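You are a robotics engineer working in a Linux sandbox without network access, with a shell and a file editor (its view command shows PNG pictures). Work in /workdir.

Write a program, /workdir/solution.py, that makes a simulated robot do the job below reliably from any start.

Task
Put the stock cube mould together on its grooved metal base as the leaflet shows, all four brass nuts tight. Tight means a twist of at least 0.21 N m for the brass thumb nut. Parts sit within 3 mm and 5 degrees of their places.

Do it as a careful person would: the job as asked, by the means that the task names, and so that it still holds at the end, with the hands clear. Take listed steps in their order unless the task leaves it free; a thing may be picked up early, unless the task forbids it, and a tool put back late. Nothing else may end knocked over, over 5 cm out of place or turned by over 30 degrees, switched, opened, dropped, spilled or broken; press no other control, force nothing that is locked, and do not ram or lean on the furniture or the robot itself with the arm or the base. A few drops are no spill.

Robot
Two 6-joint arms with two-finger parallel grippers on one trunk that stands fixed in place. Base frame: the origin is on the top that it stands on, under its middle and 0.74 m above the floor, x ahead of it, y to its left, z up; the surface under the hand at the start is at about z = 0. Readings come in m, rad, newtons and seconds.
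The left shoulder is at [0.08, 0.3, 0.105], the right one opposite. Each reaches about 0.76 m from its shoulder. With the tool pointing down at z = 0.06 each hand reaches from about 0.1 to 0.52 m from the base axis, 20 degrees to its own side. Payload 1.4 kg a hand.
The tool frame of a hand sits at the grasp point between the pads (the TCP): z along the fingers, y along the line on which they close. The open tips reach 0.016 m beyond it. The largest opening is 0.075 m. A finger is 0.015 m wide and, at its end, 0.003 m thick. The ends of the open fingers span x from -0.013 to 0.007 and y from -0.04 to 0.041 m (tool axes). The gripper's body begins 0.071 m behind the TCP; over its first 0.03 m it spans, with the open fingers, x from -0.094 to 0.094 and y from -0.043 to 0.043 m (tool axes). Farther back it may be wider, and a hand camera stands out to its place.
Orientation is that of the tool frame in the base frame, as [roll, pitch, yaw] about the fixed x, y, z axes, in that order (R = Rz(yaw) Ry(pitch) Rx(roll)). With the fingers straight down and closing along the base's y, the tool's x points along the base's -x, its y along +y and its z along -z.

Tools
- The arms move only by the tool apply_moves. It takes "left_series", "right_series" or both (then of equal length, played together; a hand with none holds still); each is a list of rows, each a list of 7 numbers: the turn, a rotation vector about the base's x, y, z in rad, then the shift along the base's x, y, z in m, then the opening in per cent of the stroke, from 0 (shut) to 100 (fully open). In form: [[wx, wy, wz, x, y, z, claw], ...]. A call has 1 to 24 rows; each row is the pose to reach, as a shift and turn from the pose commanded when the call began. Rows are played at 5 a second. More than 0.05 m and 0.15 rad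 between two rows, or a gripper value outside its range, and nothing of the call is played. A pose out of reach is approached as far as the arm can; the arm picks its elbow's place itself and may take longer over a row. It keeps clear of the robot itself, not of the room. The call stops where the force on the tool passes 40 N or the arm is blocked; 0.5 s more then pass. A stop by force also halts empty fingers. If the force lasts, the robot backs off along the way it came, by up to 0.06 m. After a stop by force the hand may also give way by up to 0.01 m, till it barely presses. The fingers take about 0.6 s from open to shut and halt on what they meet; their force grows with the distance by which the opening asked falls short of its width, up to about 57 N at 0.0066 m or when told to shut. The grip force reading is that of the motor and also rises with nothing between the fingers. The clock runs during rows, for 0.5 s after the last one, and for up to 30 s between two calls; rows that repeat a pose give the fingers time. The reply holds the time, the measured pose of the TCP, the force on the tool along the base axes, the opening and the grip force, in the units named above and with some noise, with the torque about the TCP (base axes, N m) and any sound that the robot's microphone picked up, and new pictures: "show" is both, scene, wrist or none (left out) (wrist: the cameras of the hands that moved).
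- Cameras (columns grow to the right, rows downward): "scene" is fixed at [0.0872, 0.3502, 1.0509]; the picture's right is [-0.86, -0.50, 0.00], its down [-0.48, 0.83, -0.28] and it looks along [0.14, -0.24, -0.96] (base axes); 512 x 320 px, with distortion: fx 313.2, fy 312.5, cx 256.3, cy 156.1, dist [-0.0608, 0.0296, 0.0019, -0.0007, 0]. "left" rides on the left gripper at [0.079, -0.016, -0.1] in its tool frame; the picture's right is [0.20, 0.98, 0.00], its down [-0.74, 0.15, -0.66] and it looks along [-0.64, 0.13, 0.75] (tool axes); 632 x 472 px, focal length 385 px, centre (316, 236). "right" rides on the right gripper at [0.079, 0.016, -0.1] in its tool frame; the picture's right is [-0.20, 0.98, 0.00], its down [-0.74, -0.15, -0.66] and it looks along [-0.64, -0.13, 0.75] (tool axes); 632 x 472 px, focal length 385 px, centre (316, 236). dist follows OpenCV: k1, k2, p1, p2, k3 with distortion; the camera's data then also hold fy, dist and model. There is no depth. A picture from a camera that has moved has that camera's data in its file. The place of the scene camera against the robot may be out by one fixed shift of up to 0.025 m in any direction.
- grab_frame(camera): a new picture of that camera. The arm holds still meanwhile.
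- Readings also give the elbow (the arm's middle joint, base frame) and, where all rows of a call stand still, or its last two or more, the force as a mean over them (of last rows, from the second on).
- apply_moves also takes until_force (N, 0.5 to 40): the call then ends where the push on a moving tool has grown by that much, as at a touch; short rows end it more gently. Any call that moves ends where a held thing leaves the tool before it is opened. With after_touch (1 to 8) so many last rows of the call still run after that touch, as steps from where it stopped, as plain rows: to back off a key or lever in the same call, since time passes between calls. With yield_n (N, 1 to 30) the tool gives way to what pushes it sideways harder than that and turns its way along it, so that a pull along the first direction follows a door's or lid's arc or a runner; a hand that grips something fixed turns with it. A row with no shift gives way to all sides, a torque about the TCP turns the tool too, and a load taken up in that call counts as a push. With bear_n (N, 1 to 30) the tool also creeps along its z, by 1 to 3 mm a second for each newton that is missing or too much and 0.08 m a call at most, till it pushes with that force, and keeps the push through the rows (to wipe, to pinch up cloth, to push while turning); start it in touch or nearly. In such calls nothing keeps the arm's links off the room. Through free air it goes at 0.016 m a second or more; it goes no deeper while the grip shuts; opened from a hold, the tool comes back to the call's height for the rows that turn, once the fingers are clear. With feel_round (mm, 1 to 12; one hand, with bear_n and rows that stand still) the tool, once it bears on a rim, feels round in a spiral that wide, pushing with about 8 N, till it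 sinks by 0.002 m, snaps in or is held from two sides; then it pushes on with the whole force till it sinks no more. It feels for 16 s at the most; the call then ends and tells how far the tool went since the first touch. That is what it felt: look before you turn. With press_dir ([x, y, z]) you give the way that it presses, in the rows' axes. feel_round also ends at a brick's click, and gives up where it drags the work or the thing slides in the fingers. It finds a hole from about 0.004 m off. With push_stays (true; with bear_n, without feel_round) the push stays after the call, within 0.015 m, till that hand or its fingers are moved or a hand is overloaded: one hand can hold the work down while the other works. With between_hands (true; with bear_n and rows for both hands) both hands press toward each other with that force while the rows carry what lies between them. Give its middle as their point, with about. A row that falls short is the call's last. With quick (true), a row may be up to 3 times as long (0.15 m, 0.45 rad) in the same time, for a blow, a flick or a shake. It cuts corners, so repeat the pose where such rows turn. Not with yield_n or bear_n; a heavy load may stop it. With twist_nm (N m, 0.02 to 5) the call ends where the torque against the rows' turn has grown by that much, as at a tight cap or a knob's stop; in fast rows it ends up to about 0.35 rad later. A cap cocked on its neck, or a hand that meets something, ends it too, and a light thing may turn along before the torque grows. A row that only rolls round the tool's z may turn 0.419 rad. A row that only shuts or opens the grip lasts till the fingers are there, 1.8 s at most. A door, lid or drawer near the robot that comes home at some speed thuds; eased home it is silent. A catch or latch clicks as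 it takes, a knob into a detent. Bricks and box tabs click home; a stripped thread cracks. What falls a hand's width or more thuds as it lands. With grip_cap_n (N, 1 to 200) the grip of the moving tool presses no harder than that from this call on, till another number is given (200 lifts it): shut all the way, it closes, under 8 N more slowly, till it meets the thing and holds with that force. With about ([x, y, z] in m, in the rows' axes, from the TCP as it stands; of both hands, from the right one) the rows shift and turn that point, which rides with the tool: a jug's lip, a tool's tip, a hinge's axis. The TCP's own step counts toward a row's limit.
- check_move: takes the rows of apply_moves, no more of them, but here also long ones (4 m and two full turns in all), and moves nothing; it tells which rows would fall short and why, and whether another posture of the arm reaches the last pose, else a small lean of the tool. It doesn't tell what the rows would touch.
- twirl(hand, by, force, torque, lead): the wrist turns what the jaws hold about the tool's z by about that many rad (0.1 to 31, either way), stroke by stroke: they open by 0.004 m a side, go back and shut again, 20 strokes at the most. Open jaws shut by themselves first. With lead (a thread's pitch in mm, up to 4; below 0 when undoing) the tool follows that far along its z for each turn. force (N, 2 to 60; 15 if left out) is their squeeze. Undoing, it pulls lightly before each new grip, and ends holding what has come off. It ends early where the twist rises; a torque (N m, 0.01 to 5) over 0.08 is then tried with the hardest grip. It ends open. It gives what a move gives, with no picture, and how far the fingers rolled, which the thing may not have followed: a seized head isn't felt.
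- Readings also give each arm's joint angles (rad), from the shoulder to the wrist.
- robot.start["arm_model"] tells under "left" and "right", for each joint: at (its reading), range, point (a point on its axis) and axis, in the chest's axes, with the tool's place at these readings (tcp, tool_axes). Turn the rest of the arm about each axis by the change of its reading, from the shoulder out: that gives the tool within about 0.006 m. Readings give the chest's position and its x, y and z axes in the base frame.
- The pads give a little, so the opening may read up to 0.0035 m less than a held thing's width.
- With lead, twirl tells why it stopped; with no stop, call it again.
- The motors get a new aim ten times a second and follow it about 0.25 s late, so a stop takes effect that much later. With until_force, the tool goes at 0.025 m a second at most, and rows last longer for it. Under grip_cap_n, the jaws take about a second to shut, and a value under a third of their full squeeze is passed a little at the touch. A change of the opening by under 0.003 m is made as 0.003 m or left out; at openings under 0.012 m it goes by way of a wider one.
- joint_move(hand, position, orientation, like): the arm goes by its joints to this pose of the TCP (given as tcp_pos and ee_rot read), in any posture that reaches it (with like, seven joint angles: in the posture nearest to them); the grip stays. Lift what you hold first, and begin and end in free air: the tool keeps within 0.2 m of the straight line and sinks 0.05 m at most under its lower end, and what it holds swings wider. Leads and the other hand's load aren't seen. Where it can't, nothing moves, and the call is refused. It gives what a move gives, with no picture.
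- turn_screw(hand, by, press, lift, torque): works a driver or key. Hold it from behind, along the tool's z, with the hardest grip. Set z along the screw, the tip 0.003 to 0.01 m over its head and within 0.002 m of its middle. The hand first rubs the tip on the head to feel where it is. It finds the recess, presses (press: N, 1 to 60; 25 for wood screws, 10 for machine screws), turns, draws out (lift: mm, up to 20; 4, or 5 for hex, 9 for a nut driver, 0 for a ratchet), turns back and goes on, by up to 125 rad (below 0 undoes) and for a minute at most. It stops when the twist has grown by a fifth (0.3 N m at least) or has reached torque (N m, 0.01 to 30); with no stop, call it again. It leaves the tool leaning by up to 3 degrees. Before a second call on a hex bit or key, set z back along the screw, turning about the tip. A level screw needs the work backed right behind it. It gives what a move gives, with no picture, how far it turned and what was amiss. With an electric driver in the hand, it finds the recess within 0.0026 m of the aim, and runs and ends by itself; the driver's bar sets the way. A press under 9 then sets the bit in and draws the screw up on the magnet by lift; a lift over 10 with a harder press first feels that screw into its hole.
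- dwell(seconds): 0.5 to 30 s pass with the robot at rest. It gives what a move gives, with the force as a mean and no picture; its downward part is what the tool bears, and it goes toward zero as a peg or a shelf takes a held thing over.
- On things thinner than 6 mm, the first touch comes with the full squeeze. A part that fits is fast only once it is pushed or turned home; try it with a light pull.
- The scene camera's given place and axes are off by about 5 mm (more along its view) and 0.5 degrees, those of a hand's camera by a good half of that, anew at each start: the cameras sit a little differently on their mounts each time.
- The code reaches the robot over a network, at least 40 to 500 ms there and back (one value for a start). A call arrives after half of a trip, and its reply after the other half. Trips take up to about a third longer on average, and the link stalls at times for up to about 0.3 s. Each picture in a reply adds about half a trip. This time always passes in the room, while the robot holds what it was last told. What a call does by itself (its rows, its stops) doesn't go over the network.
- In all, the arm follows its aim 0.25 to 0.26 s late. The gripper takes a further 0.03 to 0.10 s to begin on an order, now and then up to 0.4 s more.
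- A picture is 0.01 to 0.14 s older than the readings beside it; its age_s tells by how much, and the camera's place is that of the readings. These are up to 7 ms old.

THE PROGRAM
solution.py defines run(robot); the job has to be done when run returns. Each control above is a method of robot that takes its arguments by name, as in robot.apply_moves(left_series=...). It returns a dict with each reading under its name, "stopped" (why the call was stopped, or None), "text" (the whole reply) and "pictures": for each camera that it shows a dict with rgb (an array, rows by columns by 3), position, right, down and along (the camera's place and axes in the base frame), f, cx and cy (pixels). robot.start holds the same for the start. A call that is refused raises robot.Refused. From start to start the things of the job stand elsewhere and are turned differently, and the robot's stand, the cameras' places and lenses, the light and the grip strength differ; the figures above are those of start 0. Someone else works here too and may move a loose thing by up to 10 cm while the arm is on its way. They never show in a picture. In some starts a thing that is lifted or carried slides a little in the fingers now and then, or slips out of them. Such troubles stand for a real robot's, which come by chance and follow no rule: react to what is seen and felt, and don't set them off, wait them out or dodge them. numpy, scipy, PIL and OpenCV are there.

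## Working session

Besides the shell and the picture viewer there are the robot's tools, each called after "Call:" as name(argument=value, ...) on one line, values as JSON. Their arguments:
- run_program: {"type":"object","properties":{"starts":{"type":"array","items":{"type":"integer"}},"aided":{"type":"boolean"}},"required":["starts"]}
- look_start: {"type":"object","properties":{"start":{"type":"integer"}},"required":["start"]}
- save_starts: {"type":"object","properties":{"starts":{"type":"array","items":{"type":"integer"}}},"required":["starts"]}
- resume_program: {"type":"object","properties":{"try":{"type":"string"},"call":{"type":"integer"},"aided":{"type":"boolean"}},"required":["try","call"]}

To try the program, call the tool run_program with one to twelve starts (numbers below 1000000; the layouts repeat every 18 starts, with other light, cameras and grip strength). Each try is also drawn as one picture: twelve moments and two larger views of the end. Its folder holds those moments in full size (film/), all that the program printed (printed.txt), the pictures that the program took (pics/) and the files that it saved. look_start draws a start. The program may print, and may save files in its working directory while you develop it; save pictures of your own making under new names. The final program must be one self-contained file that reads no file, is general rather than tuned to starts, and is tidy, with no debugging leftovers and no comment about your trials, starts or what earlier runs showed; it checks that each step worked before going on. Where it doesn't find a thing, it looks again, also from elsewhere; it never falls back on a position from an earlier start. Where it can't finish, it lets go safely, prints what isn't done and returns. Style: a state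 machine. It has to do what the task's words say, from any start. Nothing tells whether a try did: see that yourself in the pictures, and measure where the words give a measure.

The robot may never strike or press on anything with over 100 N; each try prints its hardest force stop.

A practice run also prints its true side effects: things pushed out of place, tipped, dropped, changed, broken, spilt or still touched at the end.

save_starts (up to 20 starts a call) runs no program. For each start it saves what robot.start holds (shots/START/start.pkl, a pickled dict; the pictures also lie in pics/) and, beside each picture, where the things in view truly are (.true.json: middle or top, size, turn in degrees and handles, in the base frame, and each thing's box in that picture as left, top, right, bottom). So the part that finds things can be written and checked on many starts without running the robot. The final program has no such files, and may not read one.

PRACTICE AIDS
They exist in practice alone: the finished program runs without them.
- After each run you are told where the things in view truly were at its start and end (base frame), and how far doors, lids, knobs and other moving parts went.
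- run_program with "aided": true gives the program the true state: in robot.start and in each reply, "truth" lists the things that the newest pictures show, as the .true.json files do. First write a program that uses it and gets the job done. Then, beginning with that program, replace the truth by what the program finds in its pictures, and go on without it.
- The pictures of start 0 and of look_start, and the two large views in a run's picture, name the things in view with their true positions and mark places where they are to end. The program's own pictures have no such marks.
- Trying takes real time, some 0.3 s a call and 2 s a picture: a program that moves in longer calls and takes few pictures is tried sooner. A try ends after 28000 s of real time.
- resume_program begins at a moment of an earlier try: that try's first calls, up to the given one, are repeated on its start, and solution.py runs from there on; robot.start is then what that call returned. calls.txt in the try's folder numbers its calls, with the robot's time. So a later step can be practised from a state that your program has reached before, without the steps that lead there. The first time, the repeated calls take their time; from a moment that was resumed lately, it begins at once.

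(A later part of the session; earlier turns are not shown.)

View /workdir/dev/a.png

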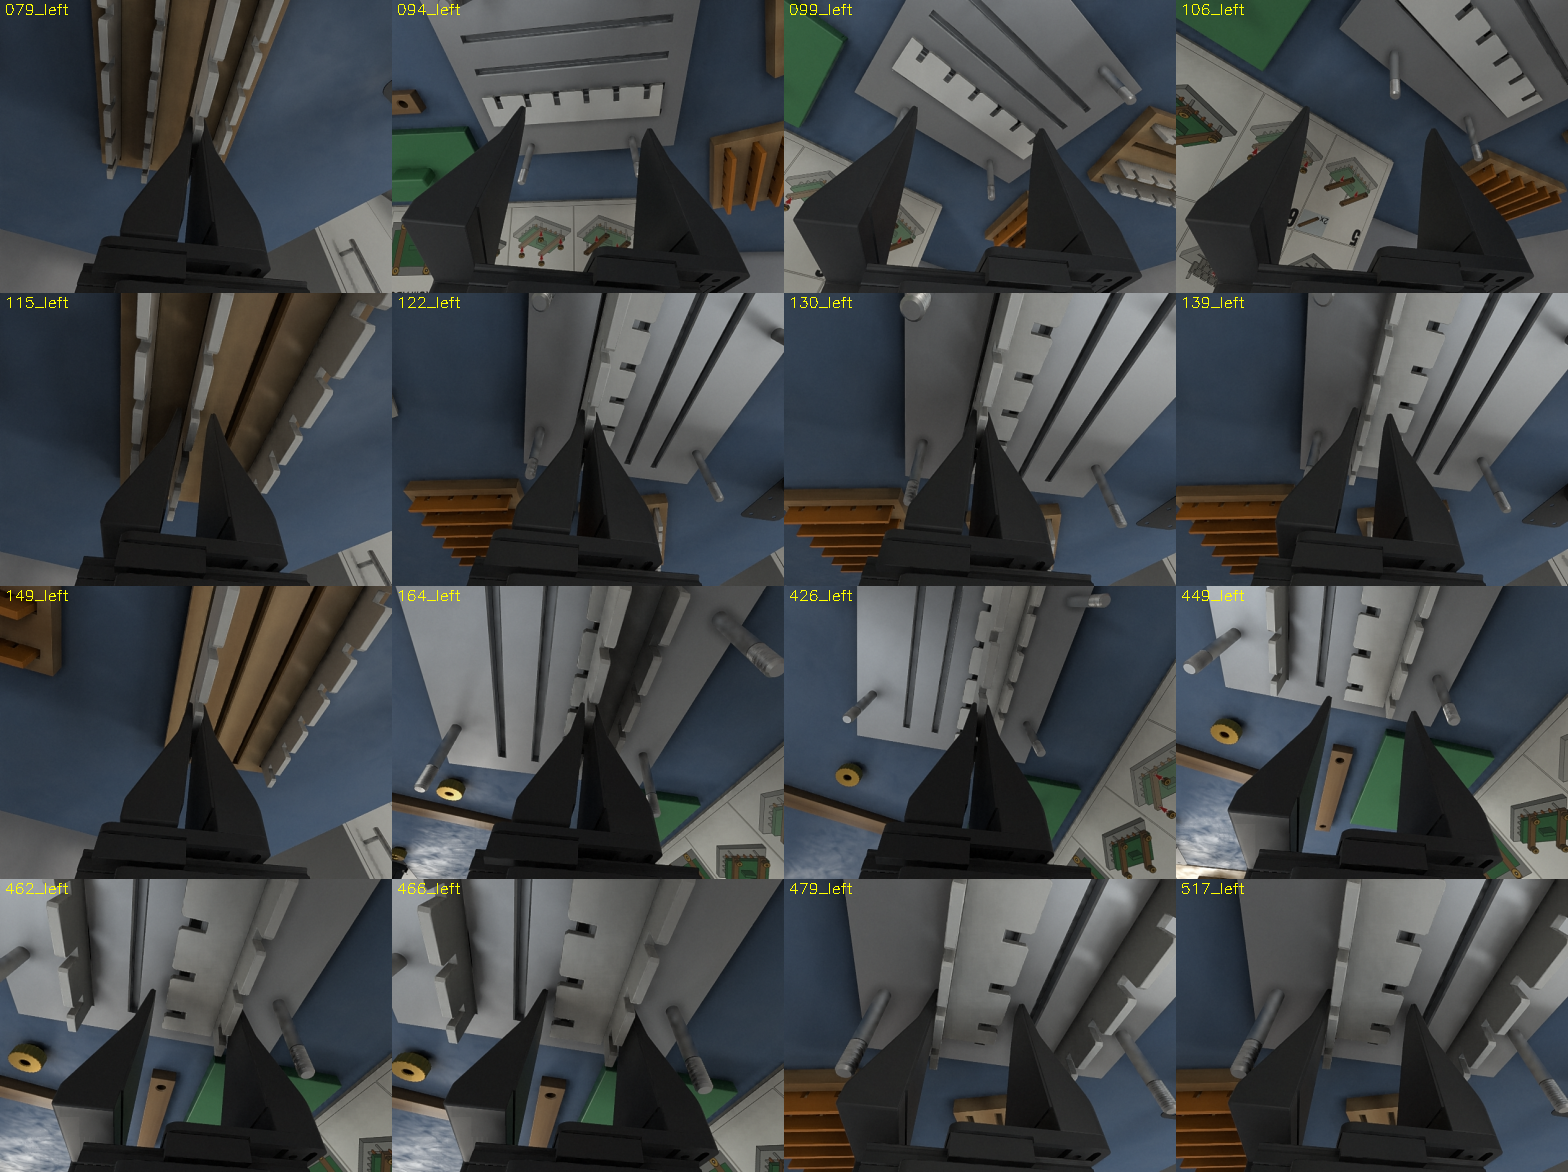

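```bash
cd /workdir; ls; ls runs | tail -50; wc -l src/*.py; diff -rq src dev/src_032; cmp solution.py dev/core.py; df -h /workdir | tail -1
```

```text
dev
pics
runs
shots
solution.py
src
start0
026_start190
026_start194
026_start195
026_start197
027_start186
027_start187
027_start190
027_start195
027_start197
027_start213
028_start195
028_start220
028_start222
028_start223
028_start224
028_start226
028_start232
028_start233
029_start306
029_start307
029_start310
029_start311
029_start312
029_start313
029_start314
029_start316
029_start319
029_start321
029_start322
029_start323
030_start319
030_start8
031_start306
031_start309
031_start314
031_start315
031_start316
031_start319
032_start362
032_start364
032_start365
032_start366
032_start367
032_start368
032_start369
032_start370
032_start371
032_start372
032_start373
032_start376
   124 src/00_head.py
   252 src/10_shapes.py
   125 src/20_picture.py
   358 src/30_belief.py
   395 src/40_arm.py
   116 src/50_table.py
   106 src/55_hunt.py
   253 src/60_plan.py
   430 src/70_bench.py
   137 src/74_fit.py
    78 src/76_screw.py
   185 src/80_job.py
  2559 total
/dev/vda        252G   20G   62G  25% /
```

```bash
cd /workdir; cat src/74_fit.py
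```

```text
# ----------------------------------------------------------------------------------------------
# Putting a held part into its place
# ----------------------------------------------------------------------------------------------

class Fitting:
    def __init__(self, bench, plan):
        self.bench, self.hand, self.part, self.target = bench, plan.hand, plan.part, plan.target
        self.gate = GATES[self.part.kind] if self.target.seat else 0.016
        self.slotted = self.part.kind == "long slat" or self.part.kind == "cross slat" and not self.target.seat
        self.pitch = 0.004 / (self.part.shape.size[0] / 2)

    def goal(self, z, x=0.0, y=0.0, yaw=0.0, pitch=0.0):
        """The tool pose that has the part this far off its target."""
        return raised(where(self.target) @ flat(x, y, 0, yaw) @ pose(turn(-EY * pitch), 0) @ inverse(self.part.local), z)

    def height(self):
        return astray(self.part, self.target)[1]

    def strayed(self):
        return astray(self.part, self.target)[0] > 0.0045

    def interlocked(self):
        """Whether a cross slat is so deep in the long slats that it could drag them out with it."""
        if self.part.kind != "cross slat" or not self.target.seat or self.target.parent.local is None:
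            return False
        sideways, upward = astray(self.part, self.target)
        return sideways < 0.012 and upward < 0.02

    def look(self):
        self.bench.watch(self.hand, self.target.parent, may_hide=self.target.parent if self.part.kind == "lid" else None)

    def carry(self):
        """Lifts the part and brings it over its target. The lid hides the base, so that is first seen from two sides."""
        bench, hand = self.bench, self.hand
        bench.rise(hand)
        bench.watch(hand, None)
        if self.part.kind == "lid" and self.target.seat:
            for spin in (0.9, -0.9):
                bench.travel(hand, shifted(self.goal(0.05), turn(EZ * (spin + yaw_of(self.goal(0)))) @ (-0.07, 0, 0)))
                bench.watch(hand, self.target.parent)
        bench.travel(hand, self.goal(self.gate + 0.03))
        self.look()

    def fit(self):
        hand, drift = self.hand, 0.0
        if self.target.parent is None:
            hand.go(self.goal(self.gate))
            hand.go(self.goal(-0.002), 0.005, touch=True)
            return
        ready = (self.gate, 0.003, 0, 0, self.pitch) if self.slotted else (self.gate,)
        for attempt in range(4):
            if not self.interlocked():
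                if self.height() < self.gate / 2:
                    hand.go(raised(hand.pose(), self.gate - self.height()), 0.012)
                hand.go(self.goal(*ready))
                self.bench.aim(hand, lambda: self.goal(*ready), self.look, 3, side=0.001, height=0.0015 if self.slotted else 0.0025)
            elif attempt > 1:
                break
            if self.slotted:
                self.slot_in(drift)
            else:
                self.ease_in(0.5 + 0.5 * attempt)
            self.look()
            if self.height() < HOME[self.part.kind] and not self.strayed():
                if self.part.kind == "lid" and apart(self.part.pose(), where(self.target)) > 0.0009:
                    self.bench.aim(hand, lambda: self.goal(0.002), self.look, 3, side=0.0006, height=0.001, lean=0.01)
                return
            drift = np.clip(drift + 0.7 * (inverse(where(self.target)) @ self.part.pose())[1, 3], -0.003, 0.003)
        raise Setback(f"the {self.part.kind} doesn't go home")

    def slot_in(self, drift):
        """Feels a slat's near end into its slot, draws it up against the slot's end, and lets the rest down."""
        pitch = self.pitch
        path = [(0.012, 0.003, 0, pitch)] + [(0.008, 0.003, yaw, pitch) for yaw in (0, 0.012, 0.025, 0, -0.012, -0.025, -0.012, 0)]
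        pushes = [(0, 0, 0)] * 2 + [(0, 0, -1)] * 7
        path += [(0.006, 0, 0, pitch), (0.005, 0, 0, 0.8 * pitch), (0.004, 0, 0, 0.4 * pitch)]
        pushes += [(-1.5, 0, -1), (-2.5, 0, -1), (-2.5, 0, -1)]
        for k, yaw in enumerate((0, 0.012, 0, -0.012, 0, 0.015, 0, -0.015, 0, 0)):
            path.append((max(0.0, 0.003 - 0.001 * k), 0, yaw, 0))
            pushes.append((-2.0 * (k < 5), 0, -2))
        poses = [self.goal(z, x, -drift, yaw, slope) for z, x, yaw, slope in path]
        self.hand.trace(poses, pushes=np.array(pushes) @ where(self.target)[:3, :3].T, touch=True)

    def ease_in(self, sway):
        """Lets the part down in short steps that steer it back over its seat, and wriggles it where it catches."""
        hand, catches = self.hand, 0
        if self.height() > self.gate - 0.003:
            hand.go(self.goal(self.gate - 0.004))
            hand.settle(self.goal((inverse(where(self.target)) @ self.part.pose())[2, 3]), side=0.0012, height=0.002, tries=2)
        for count in range(1, 16):
            before = self.height()
            hand.trace([self.goal(max(before - drop, -0.001)) for drop in (0.0025, 0.005)], touch=True)
            if self.height() < 0.0015 or self.strayed() and not self.interlocked():
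                return
            caught = self.height() > before - 0.0012
            if caught or count % 3 == 2:
                self.look()
            if caught:
                if catches == 3 or catches and self.height() < HOME[self.part.kind]:
                    return
                catches += 1
                self.wriggle(sway + 0.5 * catches)

    def wriggle(self, sway):
        """Presses the part down lightly while it sways round its place; a slat between notches only sways lengthwise."""
        height, angles = self.height(), np.arange(20) * np.pi / 4
        across = not (self.part.kind == "cross slat" and height < 0.022)
        size = np.interp(angles, (0, 2 * np.pi, 3.5 * np.pi, angles[-1]), (0.4, 1, 1, 0))
        heights = np.interp(angles, (0, 3 * np.pi), (height, max(0.0, height - 0.004)))
        rounds = np.c_[np.cos(angles), across * np.sin(angles), across * np.sin(1.5 * angles)] * size[:, None]
        poses = [self.goal(z, *offset) for z, offset in zip(heights, rounds * (0.0015, 0.0015, 0.012))]
        self.hand.trace(poses, pushes=(rounds * (sway, sway, 0) - EZ) @ where(self.target)[:3, :3].T, touch=True)

    def release(self):
        hand, part, target = self.hand, self.part, self.target
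        hand.relax()
        local = inverse(target.parent.pose()) @ part.pose() if target.seat and self.height() > HOME[part.kind] else target.local
        hand.open_to(hand.grip.opening, 2)
        hand.held = None
        doubt = spread((0.0015, 0.0015, 0.002), (0.03, 0.02, 0.015)) if target.parent else lying(0.004, 0.04)
        part.put(target.parent, local, doubt)
        hand.go(raised(hand.pose(), 0.035), 0.012)

    def inspect(self):
        """Makes sure that the part sits in its target after it was let go."""
        bench, hand, part, target = self.bench, self.hand, self.part, self.target
        if part.kind == "lid":
            for _, view in bench.vantages(part.pose(), 0.13, hands=[hand])[:1]:
                bench.travel(hand, view)
        doubt = spread((0.003, 0.003, 0.007), (0.08, 0.05, 0.03)) if target.parent else lying(0.01, 0.1)
        seen = tilt_of(target.local) < 0.1 and bench.sight(hand, part, alone=[part], doubts=[{part: doubt}])
        if not seen or target.parent and not is_home(part, target):
            raise Lost(part)
        if target.parent:
            lodge(part, target.parent, target.local)
```

```bash
cd /workdir; cat src/80_job.py
```

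```text
# ----------------------------------------------------------------------------------------------
# The job
# ----------------------------------------------------------------------------------------------

# Sweeps of the hands (radius and spin), each of which shows the table from another side.
SWEEPS = ((0.22, 0.0), (0.2, -1.4), (0.14, 0.0), (0.2, 1.4))
PATIENCE = 12
# Where the machine goes on to when one of its last states fails.
WAY_OUT = {"give_up": "set_down", "set_down": "clear", "clear": "report"}


class Job:
    """The state machine. Each state is a method that gives the name of the next one."""

    def __init__(self, robot):
        self.robot, self.bench = robot, Bench(robot)
        self.state = "survey"
        self.kind = self.wanted = self.plan = self.fitting = self.trouble = None
        self.detours = self.searches = self.sweeps = 0
        self.rounds = collections.Counter()

    def run(self):
        while self.state:
            try:
                self.state = getattr(self, self.state)()
            except (Setback, self.robot.Refused) as trouble:
                print(f"{self.state}: {trouble}")
                self.trouble, self.detours = trouble, self.detours + 1
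                self.state = WAY_OUT.get(self.state, "give_up" if self.detours > PATIENCE else "recover")

    def survey(self):
        for hand in self.bench.hands:
            hand.calibrate(self.robot.start["pictures"][hand.side])
        self.bench.glance(self.robot.start["pictures"]["scene"])
        self.bench.sweep()
        for kind in self.bench.missing():
            self.bench.visit_hints(kind)
        return "choose"

    def choose(self):
        """Finds the step that is due. A part that stays missing waits, as the others of its kind may be hiding it."""
        bench = self.bench
        self.kind = next((kind for kind in LEAFLET if bench.open_seats(kind)), None)
        needed = [bench.base] if bench.held() or not self.kind else [bench.base, *(part.root() for part in bench.things[self.kind])]
        self.wanted = next((thing.kind for thing in needed if thing.local is None), None)
        if self.wanted == "base" or self.wanted and (self.searches < 2 or not self.at_hand()):
            return "search"
        return "consider" if self.kind else "screw"

    def at_hand(self):
        return [part for part in self.bench.belief.known(self.kind) if part not in self.bench.seated(self.kind)]

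    def search(self):
        bench = self.bench
        bench.park()
        bench.glance(self.robot.grab_frame(camera="scene")["pictures"]["scene"])
        bench.visit_hints(self.wanted)
        if self.wanted in bench.missing():
            self.sweeps += 1
            if self.wanted in LOOKS:
                bench.sweep(*SWEEPS[(self.sweeps - 1) % len(SWEEPS)])
            bench.visit_hints(self.wanted, 0.09 + 0.07 * (self.searches % 3))
        if self.wanted in bench.missing():
            self.searches += 1
            raise Setback(f"a {self.wanted} is still missing")
        return "choose"

    def consider(self):
        """Plans the next move. What is held comes first, then what lies loose on the base."""
        bench, held = self.bench, self.bench.held()
        parts = [held] if held else self.at_hand()
        parts = [part for part in parts if covers(bench.base.shape, bench.base.pose(), part.pose())] or parts
        seats = sorted(bench.open_seats(self.kind), key=lambda seat: -apart(where(seat), parts[0].root().pose()))
        seats = [seat for seat in seats if astray(parts[0], seat)[0] < 0.014] or seats
        plan = parts[0].kind == self.kind and bench.planner.plan(parts, seats[:1] if self.kind.endswith("slat") else seats)
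        self.plan = plan or held and bench.planner.aside(held)
        if not self.plan:
            if not held:
                bench.forget(parts[0].root())
            raise Setback(f"no way was found to bring a {self.kind} to its place")
        self.fitting = Fitting(bench, self.plan)
        if not held:
            return "pick"
        return "carry" if self.plan.meeting is None else "hand_over"

    def pick(self):
        self.bench.pick(self.plan)
        return "consider" if self.plan.grip in SIDE_GRIPS[self.kind] else "carry"

    def hand_over(self):
        self.bench.hand_over(self.plan)
        return "carry"

    def carry(self):
        if not self.fitting.interlocked():
            self.fitting.carry()
        return "fit"

    def fit(self):
        self.fitting.fit()
        return "release"

    def release(self):
        self.fitting.release()
        return "inspect"

    def inspect(self):
        self.fitting.inspect()
        if self.plan.target.seat:
            return "progress"
        self.detours += 1
        return "give_up" if self.detours > PATIENCE else "choose"

    def screw(self):
        """Goes round the nuts three times: to run them down, to tighten them, and to make sure that they stayed tight."""
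        nut = min(self.bench.seated("nut"), key=lambda nut: (self.rounds[nut], nut.pose()[1, 3]))
        if self.rounds[nut] == 3:
            return "clear"
        if self.rounds[nut] == 0:
            Screwing(self.bench, nut).run_down()
        else:
            Screwing(self.bench, nut).tighten()
        self.rounds[nut] += 1
        return "progress"

    def progress(self):
        self.detours = self.searches = 0
        self.bench.planner.mishaps.clear()
        return "choose"

    def recover(self):
        bench = self.bench
        bench.planner.mishaps += [(hand, hand.pose()) for hand in bench.unparked]
        if bench.held() and self.fitting.interlocked():
            return "release"
        if isinstance(self.trouble, Lost) and self.trouble.part is bench.held():
            self.trouble.part.loosen(2 * SLIPPED)
        elif isinstance(self.trouble, Lost):
            bench.forget(self.trouble.part)
        for hand in bench.unparked:
            bench.retreat(hand)
        return "choose"

    def give_up(self):
        """Puts a part that is still held into a rack or onto the table."""
        bench = self.bench
        if bench.held() and not self.fitting.interlocked():
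            for hand in bench.unparked:
                bench.retreat(hand)
            bench.park()
            plan = bench.held() and bench.planner.aside(bench.held())
            if not plan:
                return "set_down"
            self.fitting = Fitting(bench, plan)
            self.fitting.carry()
            self.fitting.fit()
        if bench.held():
            self.fitting.release()
        return "clear"

    def set_down(self):
        """Lowers a part that couldn't be put away until it touches something."""
        if part := self.bench.held():
            hand = part.parent
            hand.go(raised(hand.pose(), -apply(hand.pose(), hand.loaded_points())[:, 2].min()), 0.005, until_force=6)
        return "clear"

    def clear(self):
        for hand in self.bench.unparked:
            hand.held = None
            self.bench.retreat(hand)
        self.bench.park()
        return "report"

    def report(self):
        undone = [f"{count} x {kind} not in place" for kind in LEAFLET if (count := len(self.bench.open_seats(kind)))]
        if loose := sum(self.rounds[nut] < 2 for nut in self.bench.things["nut"]):
            undone.append(f"{loose} x nut not tight")
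        print("Not done: " + ", ".join(undone) if undone else "The mould is together and its four nuts are tight.")


def run(robot):
    Job(robot).run()
```

```bash
cd /workdir; cat src/70_bench.py
```

```text
# ----------------------------------------------------------------------------------------------
# The bench: moving about, keeping an eye on the parts, finding and gripping them
# ----------------------------------------------------------------------------------------------

CARRY_HEIGHT = 0.108
SHAKEN = spread(0.003, 0.01)
# The pads centre what they hold, and let it slide and swivel only in their own plane.
GRIPPED = spread((0.001, 0.0004, 0.0008), (0.01, 0.015, 0.006))
SLIPPED = spread((0.0015, 0.0003, 0.004), (0.005, 0.1, 0.005))
# How high over its seat a part may seem to be and still be home: about half of what it stands out when caught.
HOME = {"long slat": 0.0035, "cross slat": 0.0035, "lid": 0.0035, "bar": 0.007, "nut": 0.003}

View = collections.namedtuple("View", "hand picture q")


def eye_of(view):
    return view.hand.pose_at(view.q) @ view.hand.camera.local


def covers(shape, T, other):
    """Whether a shape lying at T covers the middle of another pose."""
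    return (np.abs(apply(inverse(T), other[:3, 3])[:2]) < np.array(shape.size[:2]) / 2 + 0.006).all()


def astray(part, target):
    """How far a part's underside is off a target at most, whichever way round it fits: sideways, and upward."""
    outline, off = part.shape.outline(), inverse(where(target)) @ part.pose()
    outline = outline[outline[:, 2] == 0]
    spin = yaw_of(off) if part.kind == "nut" else np.pi * round(yaw_of(off) / np.pi)
    shifts = apply(off @ flat(yaw=-spin), outline) - outline
    return np.abs(shifts[:, :2]).max(), shifts[:, 2].max()


def is_home(part, target):
    sideways, upward = astray(part, target)
    return sideways < 0.004 and -0.01 < upward < HOME[part.kind] and tilt_of(part.pose()) < 0.07


def play_in_seat(kind):
    if kind.endswith("slat"):
        return spread((0.0005, 0.0005, 0.0001), (0.015, 0.001, 0.003))
    if kind == "nut":
        return spread((0.0003, 0.0003, 0.001), 0.005)
    return spread((0.001, 0.001, 0.0004), (0.005, 0.005, 0.008))


def lodge(part, parent, local):
    part.seat = local
    part.put(parent, local, play_in_seat(part.kind))


class Bench:
    def __init__(self, robot):
        self.robot, self.belief = robot, Belief()
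        self.hands = [Hand(robot, self.belief, side) for side in SIDES]
        self.room = Room(self.belief, self.hands)
        self.planner = Planner(self.belief, self.hands, self.room)
        self.things = {kind: [self.belief.part(kind) for _ in range(count)] for kind, (count, _) in LOOKS.items()}
        self.base = self.things["base"][0]
        for size in ("long", "cross"):
            rack = self.things[size + " rack"][0]
            self.things[size + " slat"] = [self.belief.part(size + " slat") for _ in rack.shape.slots]
            for slat, y in zip(self.things[size + " slat"], rack.shape.slots):
                lodge(slat, rack, flat(0, y, RACK_FLOOR))
        self.hints, self.last_seen = {kind: [] for kind in SHAPES}, {}
        self.unparked = []

    def held(self):
        return next((hand.held for hand in self.hands if hand.held), None)

    def seated(self, kind):
        return [part for part in self.things[kind] if part.parent is self.base and part.seat is not None]

    def open_seats(self, kind):
        return [Target(self.base, seat, True) for seat in LEAFLET[kind]
                if all(apart(seat, part.seat) > 0.01 for part in self.seated(kind))]

    # Moving about

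    @staticmethod
    def headroom(hand, T):
        """How far a hand at T has to rise for it and its load to clear all parts."""
        return max(0.0, CARRY_HEIGHT - apply(T, hand.loaded_points())[:, 2].min())

    def park(self, but=None):
        """Takes the empty hands out of the way."""
        for hand in [hand for hand in self.unparked if hand is not but and not hand.held]:
            self.swing(hand, hand.parked())
            self.unparked.remove(hand)

    def travel(self, hand, goal, opening=None):
        self.park(but=hand)
        if hand not in self.unparked:
            self.unparked.append(hand)
        self.swing(hand, goal, opening)

    def swing(self, hand, goal, opening=None):
        """Goes up, over and down to a pose, by a way that the robot allows. Empty fingers take an opening on the way."""
        claw = hand.claw if opening is None or hand.held else 100 * opening / STROKE
        for out, over in itertools.product(*[hand.exits(T, self.headroom(hand, T)) for T in (hand.pose(), goal)]):
            up = [hand.posture(T) for T in hand.line(out)]
            down = [hand.posture(shifted(goal, (over - goal)[:3, 3] * share)) for share in (1, 0.5, 0)]
            way = self.crossing(hand, up[-1], down[0]) + down[1:]
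            if not hand.barred(up + way):
                hand.follow(up + way, [hand.claw] * len(up) + [claw] * len(way))
                return
        self.planner.mishaps.append((hand, goal))
        raise OutOfReach(f"the {hand.side} arm finds no way to {goal[:3, 3].round(3)}")

    def crossing(self, hand, first, last):
        """The joint readings between two postures: the straight way if it is clear, or else the clearest."""
        points, drawn_in, ways = hand.loaded_points(), hand.posture(hand.stance(0, 0.2)), []
        for stops in ([], [np.r_[last[0], first[1:]]], [np.r_[first[0], last[1:]]],
                      [np.r_[q[0], drawn_in[1:5], q[5]] for q in (first, last)], [np.r_[0, q[1:]] for q in (first, last)]):
            stops = [first, *stops, last]
            way = [q for a, b in zip(stops, stops[1:]) for q in np.linspace(a, b, int(np.abs(b - a).max() / 0.15) + 2)[1:]]
            gap = min(min(self.room.clearance(apply(hand.pose_at(q), points), [hand.held]), hand.leeway(q) / 2) for q in way)
            ways.append((gap - 0.002 * len(stops), way))
            if gap > 0.012:
                break
        return max(ways, key=lambda way: way[0])[1]

    def rise(self, hand):
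        """Draws a hand straight up out of the work, as far as it can go."""
        if (height := min(0.04, self.headroom(hand, hand.pose()))) > 0.005:
            with contextlib.suppress(OutOfReach):
                hand.go(raised(hand.pose(), height), 0.012)

    def retreat(self, hand):
        """Gets a hand clear after a mishap. It keeps only a part that it truly carries."""
        if hand.held:
            hand.open_to(0, 3)
            if hand.opening < 0.002:
                self.forget(hand.held)
                hand.held = None
        if hand.held is None and hand.claw == 0:
            hand.relax()
            hand.open_to(hand.opening + 0.014, 2, grip_cap_n=200)
        if self.held() is not hand.held and apart(hand.pose(), self.held().pose()) < 0.1:
            hand.go(hand.pose() @ flat(z=-0.05), 0.012)
        self.rise(hand)

    # Keeping an eye on the parts

    def in_view(self, hand):
        """The known parts near a hand, with those that sit in something set back to their seats."""
        parts = [part for part in self.belief.known() if apart(part.root().pose(), hand.pose()) < 0.36]
        for part in parts:
            if part.seat is not None:
                lodge(part, part.parent, part.seat)
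        return parts

    def sight(self, hand, *need, doubts=(), alone=(), may_hide=None):
        """Takes a picture in which the parts in need, with all that they are in or hold, have to be as believed."""
        picture, held = hand.look(), [hand.held] if hand.held else []
        if held and hand.opening < 0.002:
            raise Lost(hand.held)
        groups = [self.belief.family(part) for part in need] + [[part] for part in (*alone, *held)]
        parts = list(dict.fromkeys(self.in_view(hand) + sum(groups, [])))
        doubts = [{hand: SHAKEN, **{part: SLIPPED / 2 for part in held}}, *({part: 2 * SLIPPED} for part in held),
                  *doubts, {hand: 2.5 * SHAKEN}]
        return self.belief.observe(picture, hand.camera, parts, groups, doubts, may_hide)

    def watch(self, hand, part, may_hide=None):
        """Looks at the held part, if any, and at a part that someone may have moved, if any."""
        root = part and part.root()
        if part and self.sight(hand, part, alone={part} - {root}, doubts=[{root: lying(0.012, 0.15)}], may_hide=may_hide):
            return
        if hand.held and not self.sight(hand):
            raise Lost(hand.held)
        if part:
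            raise Lost(part if part is not root and self.sight(hand, root) else root)

    def recount(self, picture, hand, part):
        """Tries a part at its echoes, as slots look alike and so does a bar along its length. Gives the match that is kept."""
        before, results = self.belief.save(), []
        for shift in (np.zeros(3), *part.shape.echoes):
            part.local = part.local @ flat(*shift)
            part.loosen(spread(0.002 * (shift != 0), 0))
            match = Match.of(self.belief.learn(picture, hand.camera, self.belief.family(part)).values())
            results.append((match.evidence() - 400 * np.linalg.norm(shift), match, self.belief.save() if shift.any() else before))
            self.belief.restore(before)
        _, match, saved = max(results, key=lambda result: result[0])
        self.belief.restore(saved)
        return match

    @staticmethod
    def aim(hand, goal, look, rounds=2, **bounds):
        """Looks and corrects until the tool is at goal(), which changes with each look."""
        for _ in range(rounds):
            look()
            if not hand.settle(goal(), **bounds):
                return

    # Finding parts

    def missing(self):
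        return [kind for kind, things in self.things.items() if any(part.local is None for part in things)]

    def forget(self, part):
        self.last_seen[part], self.hints[part.kind] = part.pose(), []
        part.parent = part.local = part.seat = None

    def lost(self, kind):
        """The missing parts of a kind that have been seen before."""
        return [part for part in self.things[kind] if part.local is None and part in self.last_seen]

    def may_have_fallen(self, kind):
        return kind in GRIPS and bool(self.lost(kind))

    def taken(self, T):
        """Whether a known part lies at this place."""
        return any(covers(part.shape, part.pose(), T) for part in self.belief.parts if part.on_table())

    def sightings(self, picture, eye, kind):
        added = {part.shape.colour: 0.7 for part in self.belief.family(self.things[kind][0])} if kind == "base" else {}
        return sightings(picture, eye, kind, {**added, **LOOKS[kind][1]}) if kind in LOOKS else []

    def confirm(self, view, kind, place):
        """Takes a missing part to lie near a place if its edges show there."""
        hand, part = view.hand, next(part for part in self.things[kind] if part.local is None)
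        yaws = (0.0, np.pi) if part in self.last_seen and len(self.belief.family(part)) > 1 else (0.0,)
        others, before, results = self.in_view(hand), self.belief.save(), []
        for yaw in yaws:
            part.put(None, place @ flat(yaw=yaw), lying(0.014, 0.12))
            family = self.belief.family(part)
            matches = self.belief.observe(view.picture, hand.camera, others + family, [family], [{hand: SHAKEN}])
            if matches and part.shape.echoes:
                matches = [self.recount(view.picture, hand, part)]
            found, doubt, after = part.local, self.belief.doubt(part, hand.camera), self.belief.save()
            self.belief.restore(before)
            shows = matches and matches[0].good(0.62 if kind == "nut" else 0.7, 40)
            if shows and doubt[:2].max() < 0.004 and not self.taken(found):
                results.append((matches[0].edges, after))
        if results:
            self.belief.restore(max(results, key=lambda result: result[0])[1])
            for other in self.belief.known("bar", "nut"):
                if other is not part and other.on_table() and covers(part.shape, part.local, other.pose()):
                    self.forget(other)

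    @staticmethod
    def view(hand):
        return View(hand, hand.look(), hand.q)

    def review(self, views):
        """Learns what some views show of the known parts."""
        for view in views:
            view.hand.recall(view.q)
            if known := self.in_view(view.hand):
                self.belief.observe(view.picture, view.hand.camera, known, [known], [{view.hand: SHAKEN}])

    def seek(self, view, kind, fresh):
        """Tries the hints for a kind of part that a view's fresh sightings bear out."""
        view.hand.recall(view.q)
        tried, hints = [], self.hints[kind] + [(0.7, self.last_seen[part]) for part in self.lost(kind)]
        for _, place in sorted(hints, key=lambda hint: -hint[0]):
            outline = apply(inverse(eye_of(view)) @ place, SHAPES[kind].outline())
            shown = view.picture.lookup(view.picture.free, view.picture.pixels(outline)).mean() > 0.65
            backed = any(apart(place, T) < 0.05 and merit > 0.55 for merit, T in fresh)
            repeated = any(apart(place, T) < 0.02 and abs(wrap(yaw_of(place) - yaw_of(T), np.pi)) < 0.2 for T in tried)
            if kind in self.missing() and shown and backed and not repeated and not self.taken(place) and len(tried) < 4:
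                tried.append(place)
                self.confirm(view, kind, place)

    def hunt(self, views, part, place):
        """Looks round a place for a part that may lie any way up, or may have dropped into a seat or a slot.

        If something like the part shows, but not well in every view, it gives that pose as a lead.
        """
        hunt, shape, others = Hunt(self.room, part.shape), part.shape, self.belief.known(part.kind)
        for view in views:
            self.review([view])
            hunt.add(view.picture, view.hand.camera, self.in_view(view.hand))
        targets = self.planner.slots(part) + (self.open_seats(part.kind) if self.base.local is not None else [])
        guesses = [*hunt.likeliest(place, 6), place, *(T for _, T in self.hints[part.kind])]
        guesses = sorted((T for guess in guesses for T in (guess, overturned(shape, guess))), key=hunt.merit_of)[-11:]
        guesses += [self.last_seen[part], *sorted(map(where, targets), key=hunt.merit_of)[-2:]]
        results = []

        def attempt(guess):
            part.put(None, guess, spread(0.003, 0.06))
            matches = []
            for view in views[1:] + views:
                view.hand.recall(view.q)
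                parts = list(dict.fromkeys([part, *self.in_view(view.hand)]))
                matches.append(self.belief.learn(view.picture, view.hand.camera, parts)[part])
            matches, merit = matches[-len(views):], hunt.merit_of(part.local)
            match = Match.of(matches)
            alone = all(np.linalg.norm(apply(part.local - other.pose(), hunt.middle)) > 0.008 for other in others)
            sure = match.good(0.7) and all(match.good(0.45, 18) for match in matches)
            credit = alone * (merit > 0.2) * above_table(apply(part.local, shape.edges[:, :3])[:, 2].min())
            results.append((credit * match.good(0.6, 60) * match.evidence(), sure))
            return results[-1][0]

        if not self.belief.settle_on(guesses, attempt):
            return None
        T = plainest(part.kind, part.local)
        if not max(results)[1]:
            part.local = None
            return T
        if home := next((target for target in targets if is_home(part, target)), None):
            lodge(part, home.parent, home.local)
        elif apply(T, shape.outline())[:, 2].max() < shape.size[2] + 0.003 and tilt_of(T) < 0.15:
            part.put(None, flat(*T[:2, 3], 0, yaw_of(T)), lying(0.002, 0.03))
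        else:
            part.put(None, T, spread(0.002, 0.03))
        return None

    def discover(self, views, hunted=None, place=None):
        """Looks for the missing parts in some views, the large ones first, and charts the table. Gives the hunt's lead."""
        postures = [hand.q for hand in self.hands]
        self.review(views)
        for kind in self.missing():
            seen = [(view, fresh) for view in views if (fresh := self.sightings(view.picture, eye_of(view), kind))]
            for view, fresh in sorted(seen, key=lambda pair: -pair[1][0][0]):
                self.hints[kind] += fresh
                if kind in self.missing() and not self.may_have_fallen(kind):
                    self.seek(view, kind, fresh)
            if len(views) > 1 and kind not in self.missing():
                self.review([view for view, _ in seen])
        lead = hunted and self.hunt(views, hunted, place)
        self.room.chart([(view.picture, eye_of(view)) for view in views])
        for hand, q in zip(self.hands, postures):
            hand.recall(q)
        return lead

    def glance(self, data):
        """Takes hints from a picture of the scene camera."""
        picture = Picture(data)
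        for kind in self.missing():
            self.hints[kind] += self.sightings(picture, picture.place, kind)

    def sweep(self, radius=0.14, spin=0.0):
        """Swings the hands over the table, looking for parts and mapping what is in the way."""
        views = []
        for hand in self.lookouts():
            for heading in np.linspace(-1.25 if radius < 0.16 else -0.8, PARKED if radius < 0.16 else 0.7, 7):
                with contextlib.suppress(OutOfReach):
                    self.travel(hand, hand.stance(heading, radius, spin * hand.outward), STROKE)
                    views.append(self.view(hand))
        self.discover(views)

    def lookouts(self):
        """The hands to search with: a hand that holds something is not put aside."""
        return [hand for hand in self.hands if hand.held] or self.hands

    def vantages(self, T, back=0.03, height=0.135, hands=None):
        """Hands and poses from which a place can be seen well, the easiest first."""
        options = []
        for hand, spin, tilt in itertools.product(hands or self.lookouts(), (0, -0.8, 0.8, -1.6, 1.6), (0, 0.2, 0.4)):
            yaw = hand.heading_to(T) + spin
            wanted = tool_down(flat(*T[:2, 3], height, yaw)[:3] @ (-back - 0.2 * tilt, 0, 0, 1), yaw, tilt)
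            for view in hand.exits(wanted, self.headroom(hand, wanted)):
                x, y, z = apply(inverse(view @ hand.camera.local), T[:3, 3])
                off_centre = max(0, abs(y / z + 0.12) - 0.27, abs(x) / z - 0.5)
                cost = self.planner.strain(hand, view, 0, STROKE, hand.held) + tilt + 0.3 * abs(spin) + 6 * off_centre
                if cost < BEARABLE:
                    options.append((cost + self.planner.aversion(hand, view), hand, view))
        return [option[1:] for option in sorted(options, key=lambda option: option[0])]

    def visit(self, kind, place, follow_up=True):
        """Takes a closer look at a place, from three sides if a part may have fallen there."""
        hunted, views = self.lost(kind)[0] if self.may_have_fallen(kind) else None, []
        for hand, view in self.vantages(flat(*place[:2, 3]), 0.03 + SHAPES[kind].size[0] / 5):
            if len(views) < (3 if hunted else 1) and all(apart(view @ hand.camera.local, eye_of(other)) > 0.05 for other in views):
                with contextlib.suppress(OutOfReach):
                    self.travel(hand, view, STROKE)
                views.append(self.view(hand))
        if views and (lead := self.discover(views, hunted, place)) is not None and follow_up:
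            self.visit(kind, lead, False)

    def visit_hints(self, kind, radius=0.0):
        """Visits where a missing kind of part was last seen, or a ring round that, and where something like it showed."""
        angles = self.belief.random.uniform(0, 2 * np.pi) + np.arange(3 if radius else 1) * 2 * np.pi / 3
        for place, angle in itertools.product([self.last_seen[part] for part in self.lost(kind)], angles):
            if kind in self.missing():
                self.visit(kind, shifted(place, radius * turn(EZ * angle)[0]))
        for _ in range(3):
            hints = [hint for hint in self.hints[kind] if not self.taken(hint[1])]
            if kind not in self.missing() or not hints:
                return
            place = max(hints, key=lambda hint: hint[0])[1]
            self.visit(kind, place)
            self.hints[kind] = [hint for hint in self.hints[kind] if apart(hint[1], place) > 0.03]

    # Gripping

    def pick(self, plan):
        hand, part, grip = plan.hand, plan.part, plan.grip
        above = apply(inverse(grip.tips), part.shape.outline())[:, 2].max() + 0.009

        def goal(height=0.0):
            return attitude(part) @ flat(yaw=plan.spin) @ shifted(grip.tool, height * grip.tips[:3, 2])

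        def look():
            self.watch(hand, part)

        planned = part.pose()
        self.travel(hand, goal(0.06 if plan.meeting is None else STAND_OFF), grip.opening)
        look()
        if part.root().shape.echoes and plan.meeting is None:
            self.recount(hand.picture, hand, part.root())
        if apart(planned, part.pose()) > 0.03:
            raise Setback(f"the {part.kind} has been moved")
        hand.go(goal(above))
        self.aim(hand, lambda: goal(above), look, side=0.002, height=0.003, lean=0.03, yaw=0.03)
        hand.go(goal())
        self.aim(hand, goal, look, side=0.0015, height=0.002, lean=0.025, yaw=0.025)
        hand.open_to(0, 2)
        if abs(hand.opening - grip.width) > 0.003:
            hand.open_to(grip.opening, 2)
            raise Setback(f"the fingers didn't close on the {part.kind} as they should")
        tips = inverse(grip.tool) @ grip.tips
        slide = twist_of(inverse(hand.pose() @ tips) @ goal() @ tips) * (1, 0, 1, 0, 1, 0)
        part.seat, hand.held, hand.grip = None, part, grip
        part.put(hand, tips @ step(slide) @ inverse(grip.tips), GRIPPED, grip.tips)

    def hand_over(self, plan):
        """Offers a held part to the plan's hand, and lets go once that has it."""
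        giver = plan.part.parent
        self.rise(giver)
        self.watch(giver, None)
        self.travel(giver, plan.meeting @ inverse(plan.part.local))
        self.watch(giver, None)
        self.pick(plan)
        giver.held = None
        self.retreat(giver)
        self.park()
```

```bash
cd /workdir; cat src/55_hunt.py; cat runs/032_start365/printed.txt | head -60; ls runs/032_start365 runs/032_start365/pics | head -30; cat dev/mk.sh
```

```text
# ----------------------------------------------------------------------------------------------
# Hunting for a part that may have fallen any way up, onto anything
# ----------------------------------------------------------------------------------------------

def overturned(shape, T):
    """The pose in which a part fills the same room upside down."""
    return T @ pose(turn(EX * np.pi), EZ * shape.size[2])


def plainest(kind, T):
    """Of the poses in which a part looks the same: a bar's with its top up, a nut's with its y level."""
    if kind == "nut":
        return flat(*T[:3, 3], np.arctan2(T[1, 2], T[0, 2])) @ pose(turn(EY * tilt_of(T)), 0)
    return overturned(SHAPES[kind], T) if kind == "bar" and T[2, 2] < 0 else T


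def above_table(lowest):
    """From 0 to 1: how credible it is that a part's lowest point seems to be at this height."""
    return np.exp(-(np.minimum(lowest, 0) / 0.006) ** 2)


class Hunt:
    """Scores many poses against the edges that no known part accounts for. Poses are turns and middles here."""

    def __init__(self, room, shape):
        belief = self.belief = room.belief
        self.shape, self.shots = shape, []
        self.open_ground = 1 - cv2.dilate(np.uint8(room.heights > 0.03), disc(0.03))
        self.middle = EZ * shape.size[2] / 2
        self.rows = shape.edges[np.linspace(0, len(shape.edges) - 1, 70).astype(int)]
        self.rows[:, :3] -= self.middle
        low, high = shape.solids[0]
        self.spots = belief.random.uniform(0.9 * low + 0.1 * high, 0.1 * low + 0.9 * high, (12, 3)) - self.middle

    def add(self, picture, camera, parts):
        """Adds a picture that shows these known parts."""
        explained = np.zeros_like(picture.free)
        if parts:
            fit = Fit(self.belief, picture, camera, parts, np.zeros(STATES))
            points, directions = fit.placed(np.array(fit.seen))
            ends = np.stack([picture.pixels(points + reach * directions) for reach in (-0.002, 0.002)], 1)
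            cv2.polylines(explained, list(ends.round().astype(np.int32)), False, 1, 4)
        self.shots.append((picture, inverse(camera.pose()), picture.edge_distances(explained)))

    def relief(self):
        """How high the known parts stand over each cell."""
        heights = np.zeros(CELLS.shape[:2], np.float32)
        boxes = [apply(part.pose(), list(itertools.product(*solid.T)))
                 for part in self.belief.known() for solid in part.shape.solids]
        for corners in sorted(boxes, key=lambda corners: corners[:, 2].max()):
            cv2.fillConvexPoly(heights, cv2.convexHull(np.int32(np.c_[cells_of(corners)[::-1]])), corners[:, 2].max())
        return heights

    def scatter(self, places, relief):
        """Random poses in which the part would rest at these places."""
        random, count = self.belief.random, len(places)
        rolls, yaws = random.uniform(0, 2 * np.pi, (2, count))
        rolls -= (random.random(count) < 0.6) * (rolls % (np.pi / 2))
        points = self.rows[:, :3] @ Rotation.from_euler("xz", np.c_[rolls, yaws]).as_matrix().transpose(0, 2, 1)
        lifts = relief[cells_of((points[..., :2] + places[:, None]).reshape(-1, 2))].reshape(count, -1) - points[..., 2]
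        pitches = np.linspace(-0.8, 0.8, 13) * np.abs(np.linspace(-0.8, 0.8, 13))
        heights = np.array([(lifts + self.rows[:, 0] * np.tan(pitch)).max(1) for pitch in pitches])
        return Rotation.from_euler("xyz", np.c_[rolls, pitches[heights.argmin(0)], yaws]).as_matrix(), np.c_[places, heights.min(0)]

    def merit(self, turns, middles, width):
        """From 0 to 1: how well the part's edges and its colour show at each pose. It can't be in the table or the leaflet."""
        possible = above_table(middles[:, 2] + (turns[:, 2] @ self.rows[:, :3].T).min(1)) * self.open_ground[cells_of(middles)]
        sums = np.zeros((4, len(turns)))
        for picture, into, distances in self.shots:
            axes, shifts = (into[:3, :3] @ turns).transpose(0, 2, 1), apply(into, middles)[:, None]
            points = self.rows[:, :3] @ axes + shifts
            facing = np.minimum(*[(self.rows[:, k:k + 3] @ axes * points).sum(2) for k in (6, 9)]) < 0
            pixels = picture.pixels(points)
            along = picture.pixels(points + 1e-3 * self.rows[:, 3:6] @ axes) - pixels
            shown = picture.lookup(picture.free, pixels) * facing * self.rows[:, 12]
            hits = picture.hits(distances, pixels, np.arctan2(along[..., 0], -along[..., 1]), width)
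            shares = picture.lookup(picture.colours(), picture.pixels(self.spots @ axes + shifts)).sum(1, dtype=float)
            sums += (hits * shown).sum(1), shown.sum(1), shares[:, self.shape.colour], shares.sum(1)
        return possible * sums[0] / (sums[1] + 15) * np.minimum(0.15 + 1.2 * sums[2] / (sums[3] + 1), 1)

    def likeliest(self, place, count):
        """The best few poses round a place that differ from each other."""
        random, relief, length = self.belief.random, self.relief(), self.shape.size[0]
        batches = [self.scatter(random.normal(place[:2, 3], width, (2000, 2)), relief) for width in np.linspace(0.02, 0.12, 30)]
        merits = np.concatenate([self.merit(*batch, 7.0) for batch in batches])
        turns, middles = (np.concatenate(half) for half in zip(*batches))
        for keep, width in zip(np.geomspace(700, 40, 14).astype(int), np.geomspace(7, 2, 14)):
            best, size = np.argsort(-merits)[:keep], 2400 // keep
            noise = random.normal(size=(keep, size, 6)) * np.linspace(0, 1, size)[:, None]
            noise = noise.reshape(-1, 6) * spread(0.0006, (0.04, 0.0012 / length, 0.0012 / length)) * width
            turns = np.repeat(turns[best], size, 0) @ Rotation.from_rotvec(noise[:, 3:]).as_matrix()
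            middles = np.repeat(middles[best], size, 0) + noise[:, :3] + turns[:, :, 0] * noise[::-1, :1] * length * 15
            merits = self.merit(turns, middles, width)
            best = merits.reshape(keep, size).argmax(1) + np.arange(keep) * size
            turns, middles, merits = turns[best], middles[best], merits[best]
        found = []
        while len(found) < count and merits.max() > 0.15:
            R, middle = turns[merits.argmax()], middles[merits.argmax()]
            found.append(pose(R, middle - R @ self.middle))
            merits[(np.linalg.norm(middles - middle, axis=1) < 0.006) & (np.abs(turns[:, :, 2] @ R[:, 2]) > 0.95)] = 0
        return found

    def merit_of(self, T):
        return self.merit(T[None, :3, :3], apply(T, [self.middle]), 3.0)[0]
carry: left arm: stopped in row 12 (left hand): the held thing left the tool; the commanded pose is now the measured one
fit: the long slat doesn't go home
fit: the long slat doesn't go home
fit: the long slat doesn't go home
fit: the long slat doesn't go home
fit: the long slat doesn't go home
fit: the long slat doesn't go home
fit: left arm: stopped in row 3 (left hand): the held thing left the tool; the commanded pose is now the measured one
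pick: the fingers didn't close on the long slat as they should
pick: the fingers didn't close on the long slat as they should
pick: the fingers didn't close on the long slat as they should
pick: the fingers didn't close on the long slat as they should
pick: the fingers didn't close on the long slat as they should
pick: the fingers didn't close on the long slat as they should
Not done: 3 x long slat not in place, 6 x cross slat not in place, 1 x lid not in place, 2 x bar not in place, 4 x nut not in place, 4 x nut not tight
runs/032_start365:
calls.txt
film
film.png
pics
printed.txt
solution.py

runs/032_start365/pics:
000_left.json
000_left.png
000_right.json
000_right.png
000_scene.json
000_scene.png
004_left.json
004_left.png
007_left.json
007_left.png
011_left.json
011_left.png
015_left.json
015_left.png
019_left.json
019_left.png
022_left.json
022_left.png
026_left.json
026_left.png
032_right.json
#!/bin/bash
# usage: mk.sh 'stop expression' [checkpoint file] ; writes the dev solution.py
cd /workdir; python3 dev/build.py
R=None; [ -n "$2" ] && R="'/workdir/runs/$2'"
cat > solution.py <<F
import sys; sys.path.insert(0,'/workdir/dev')
import dbg
def run(robot): dbg.main(robot,resume=$R,stop=lambda j:$1)
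F
```

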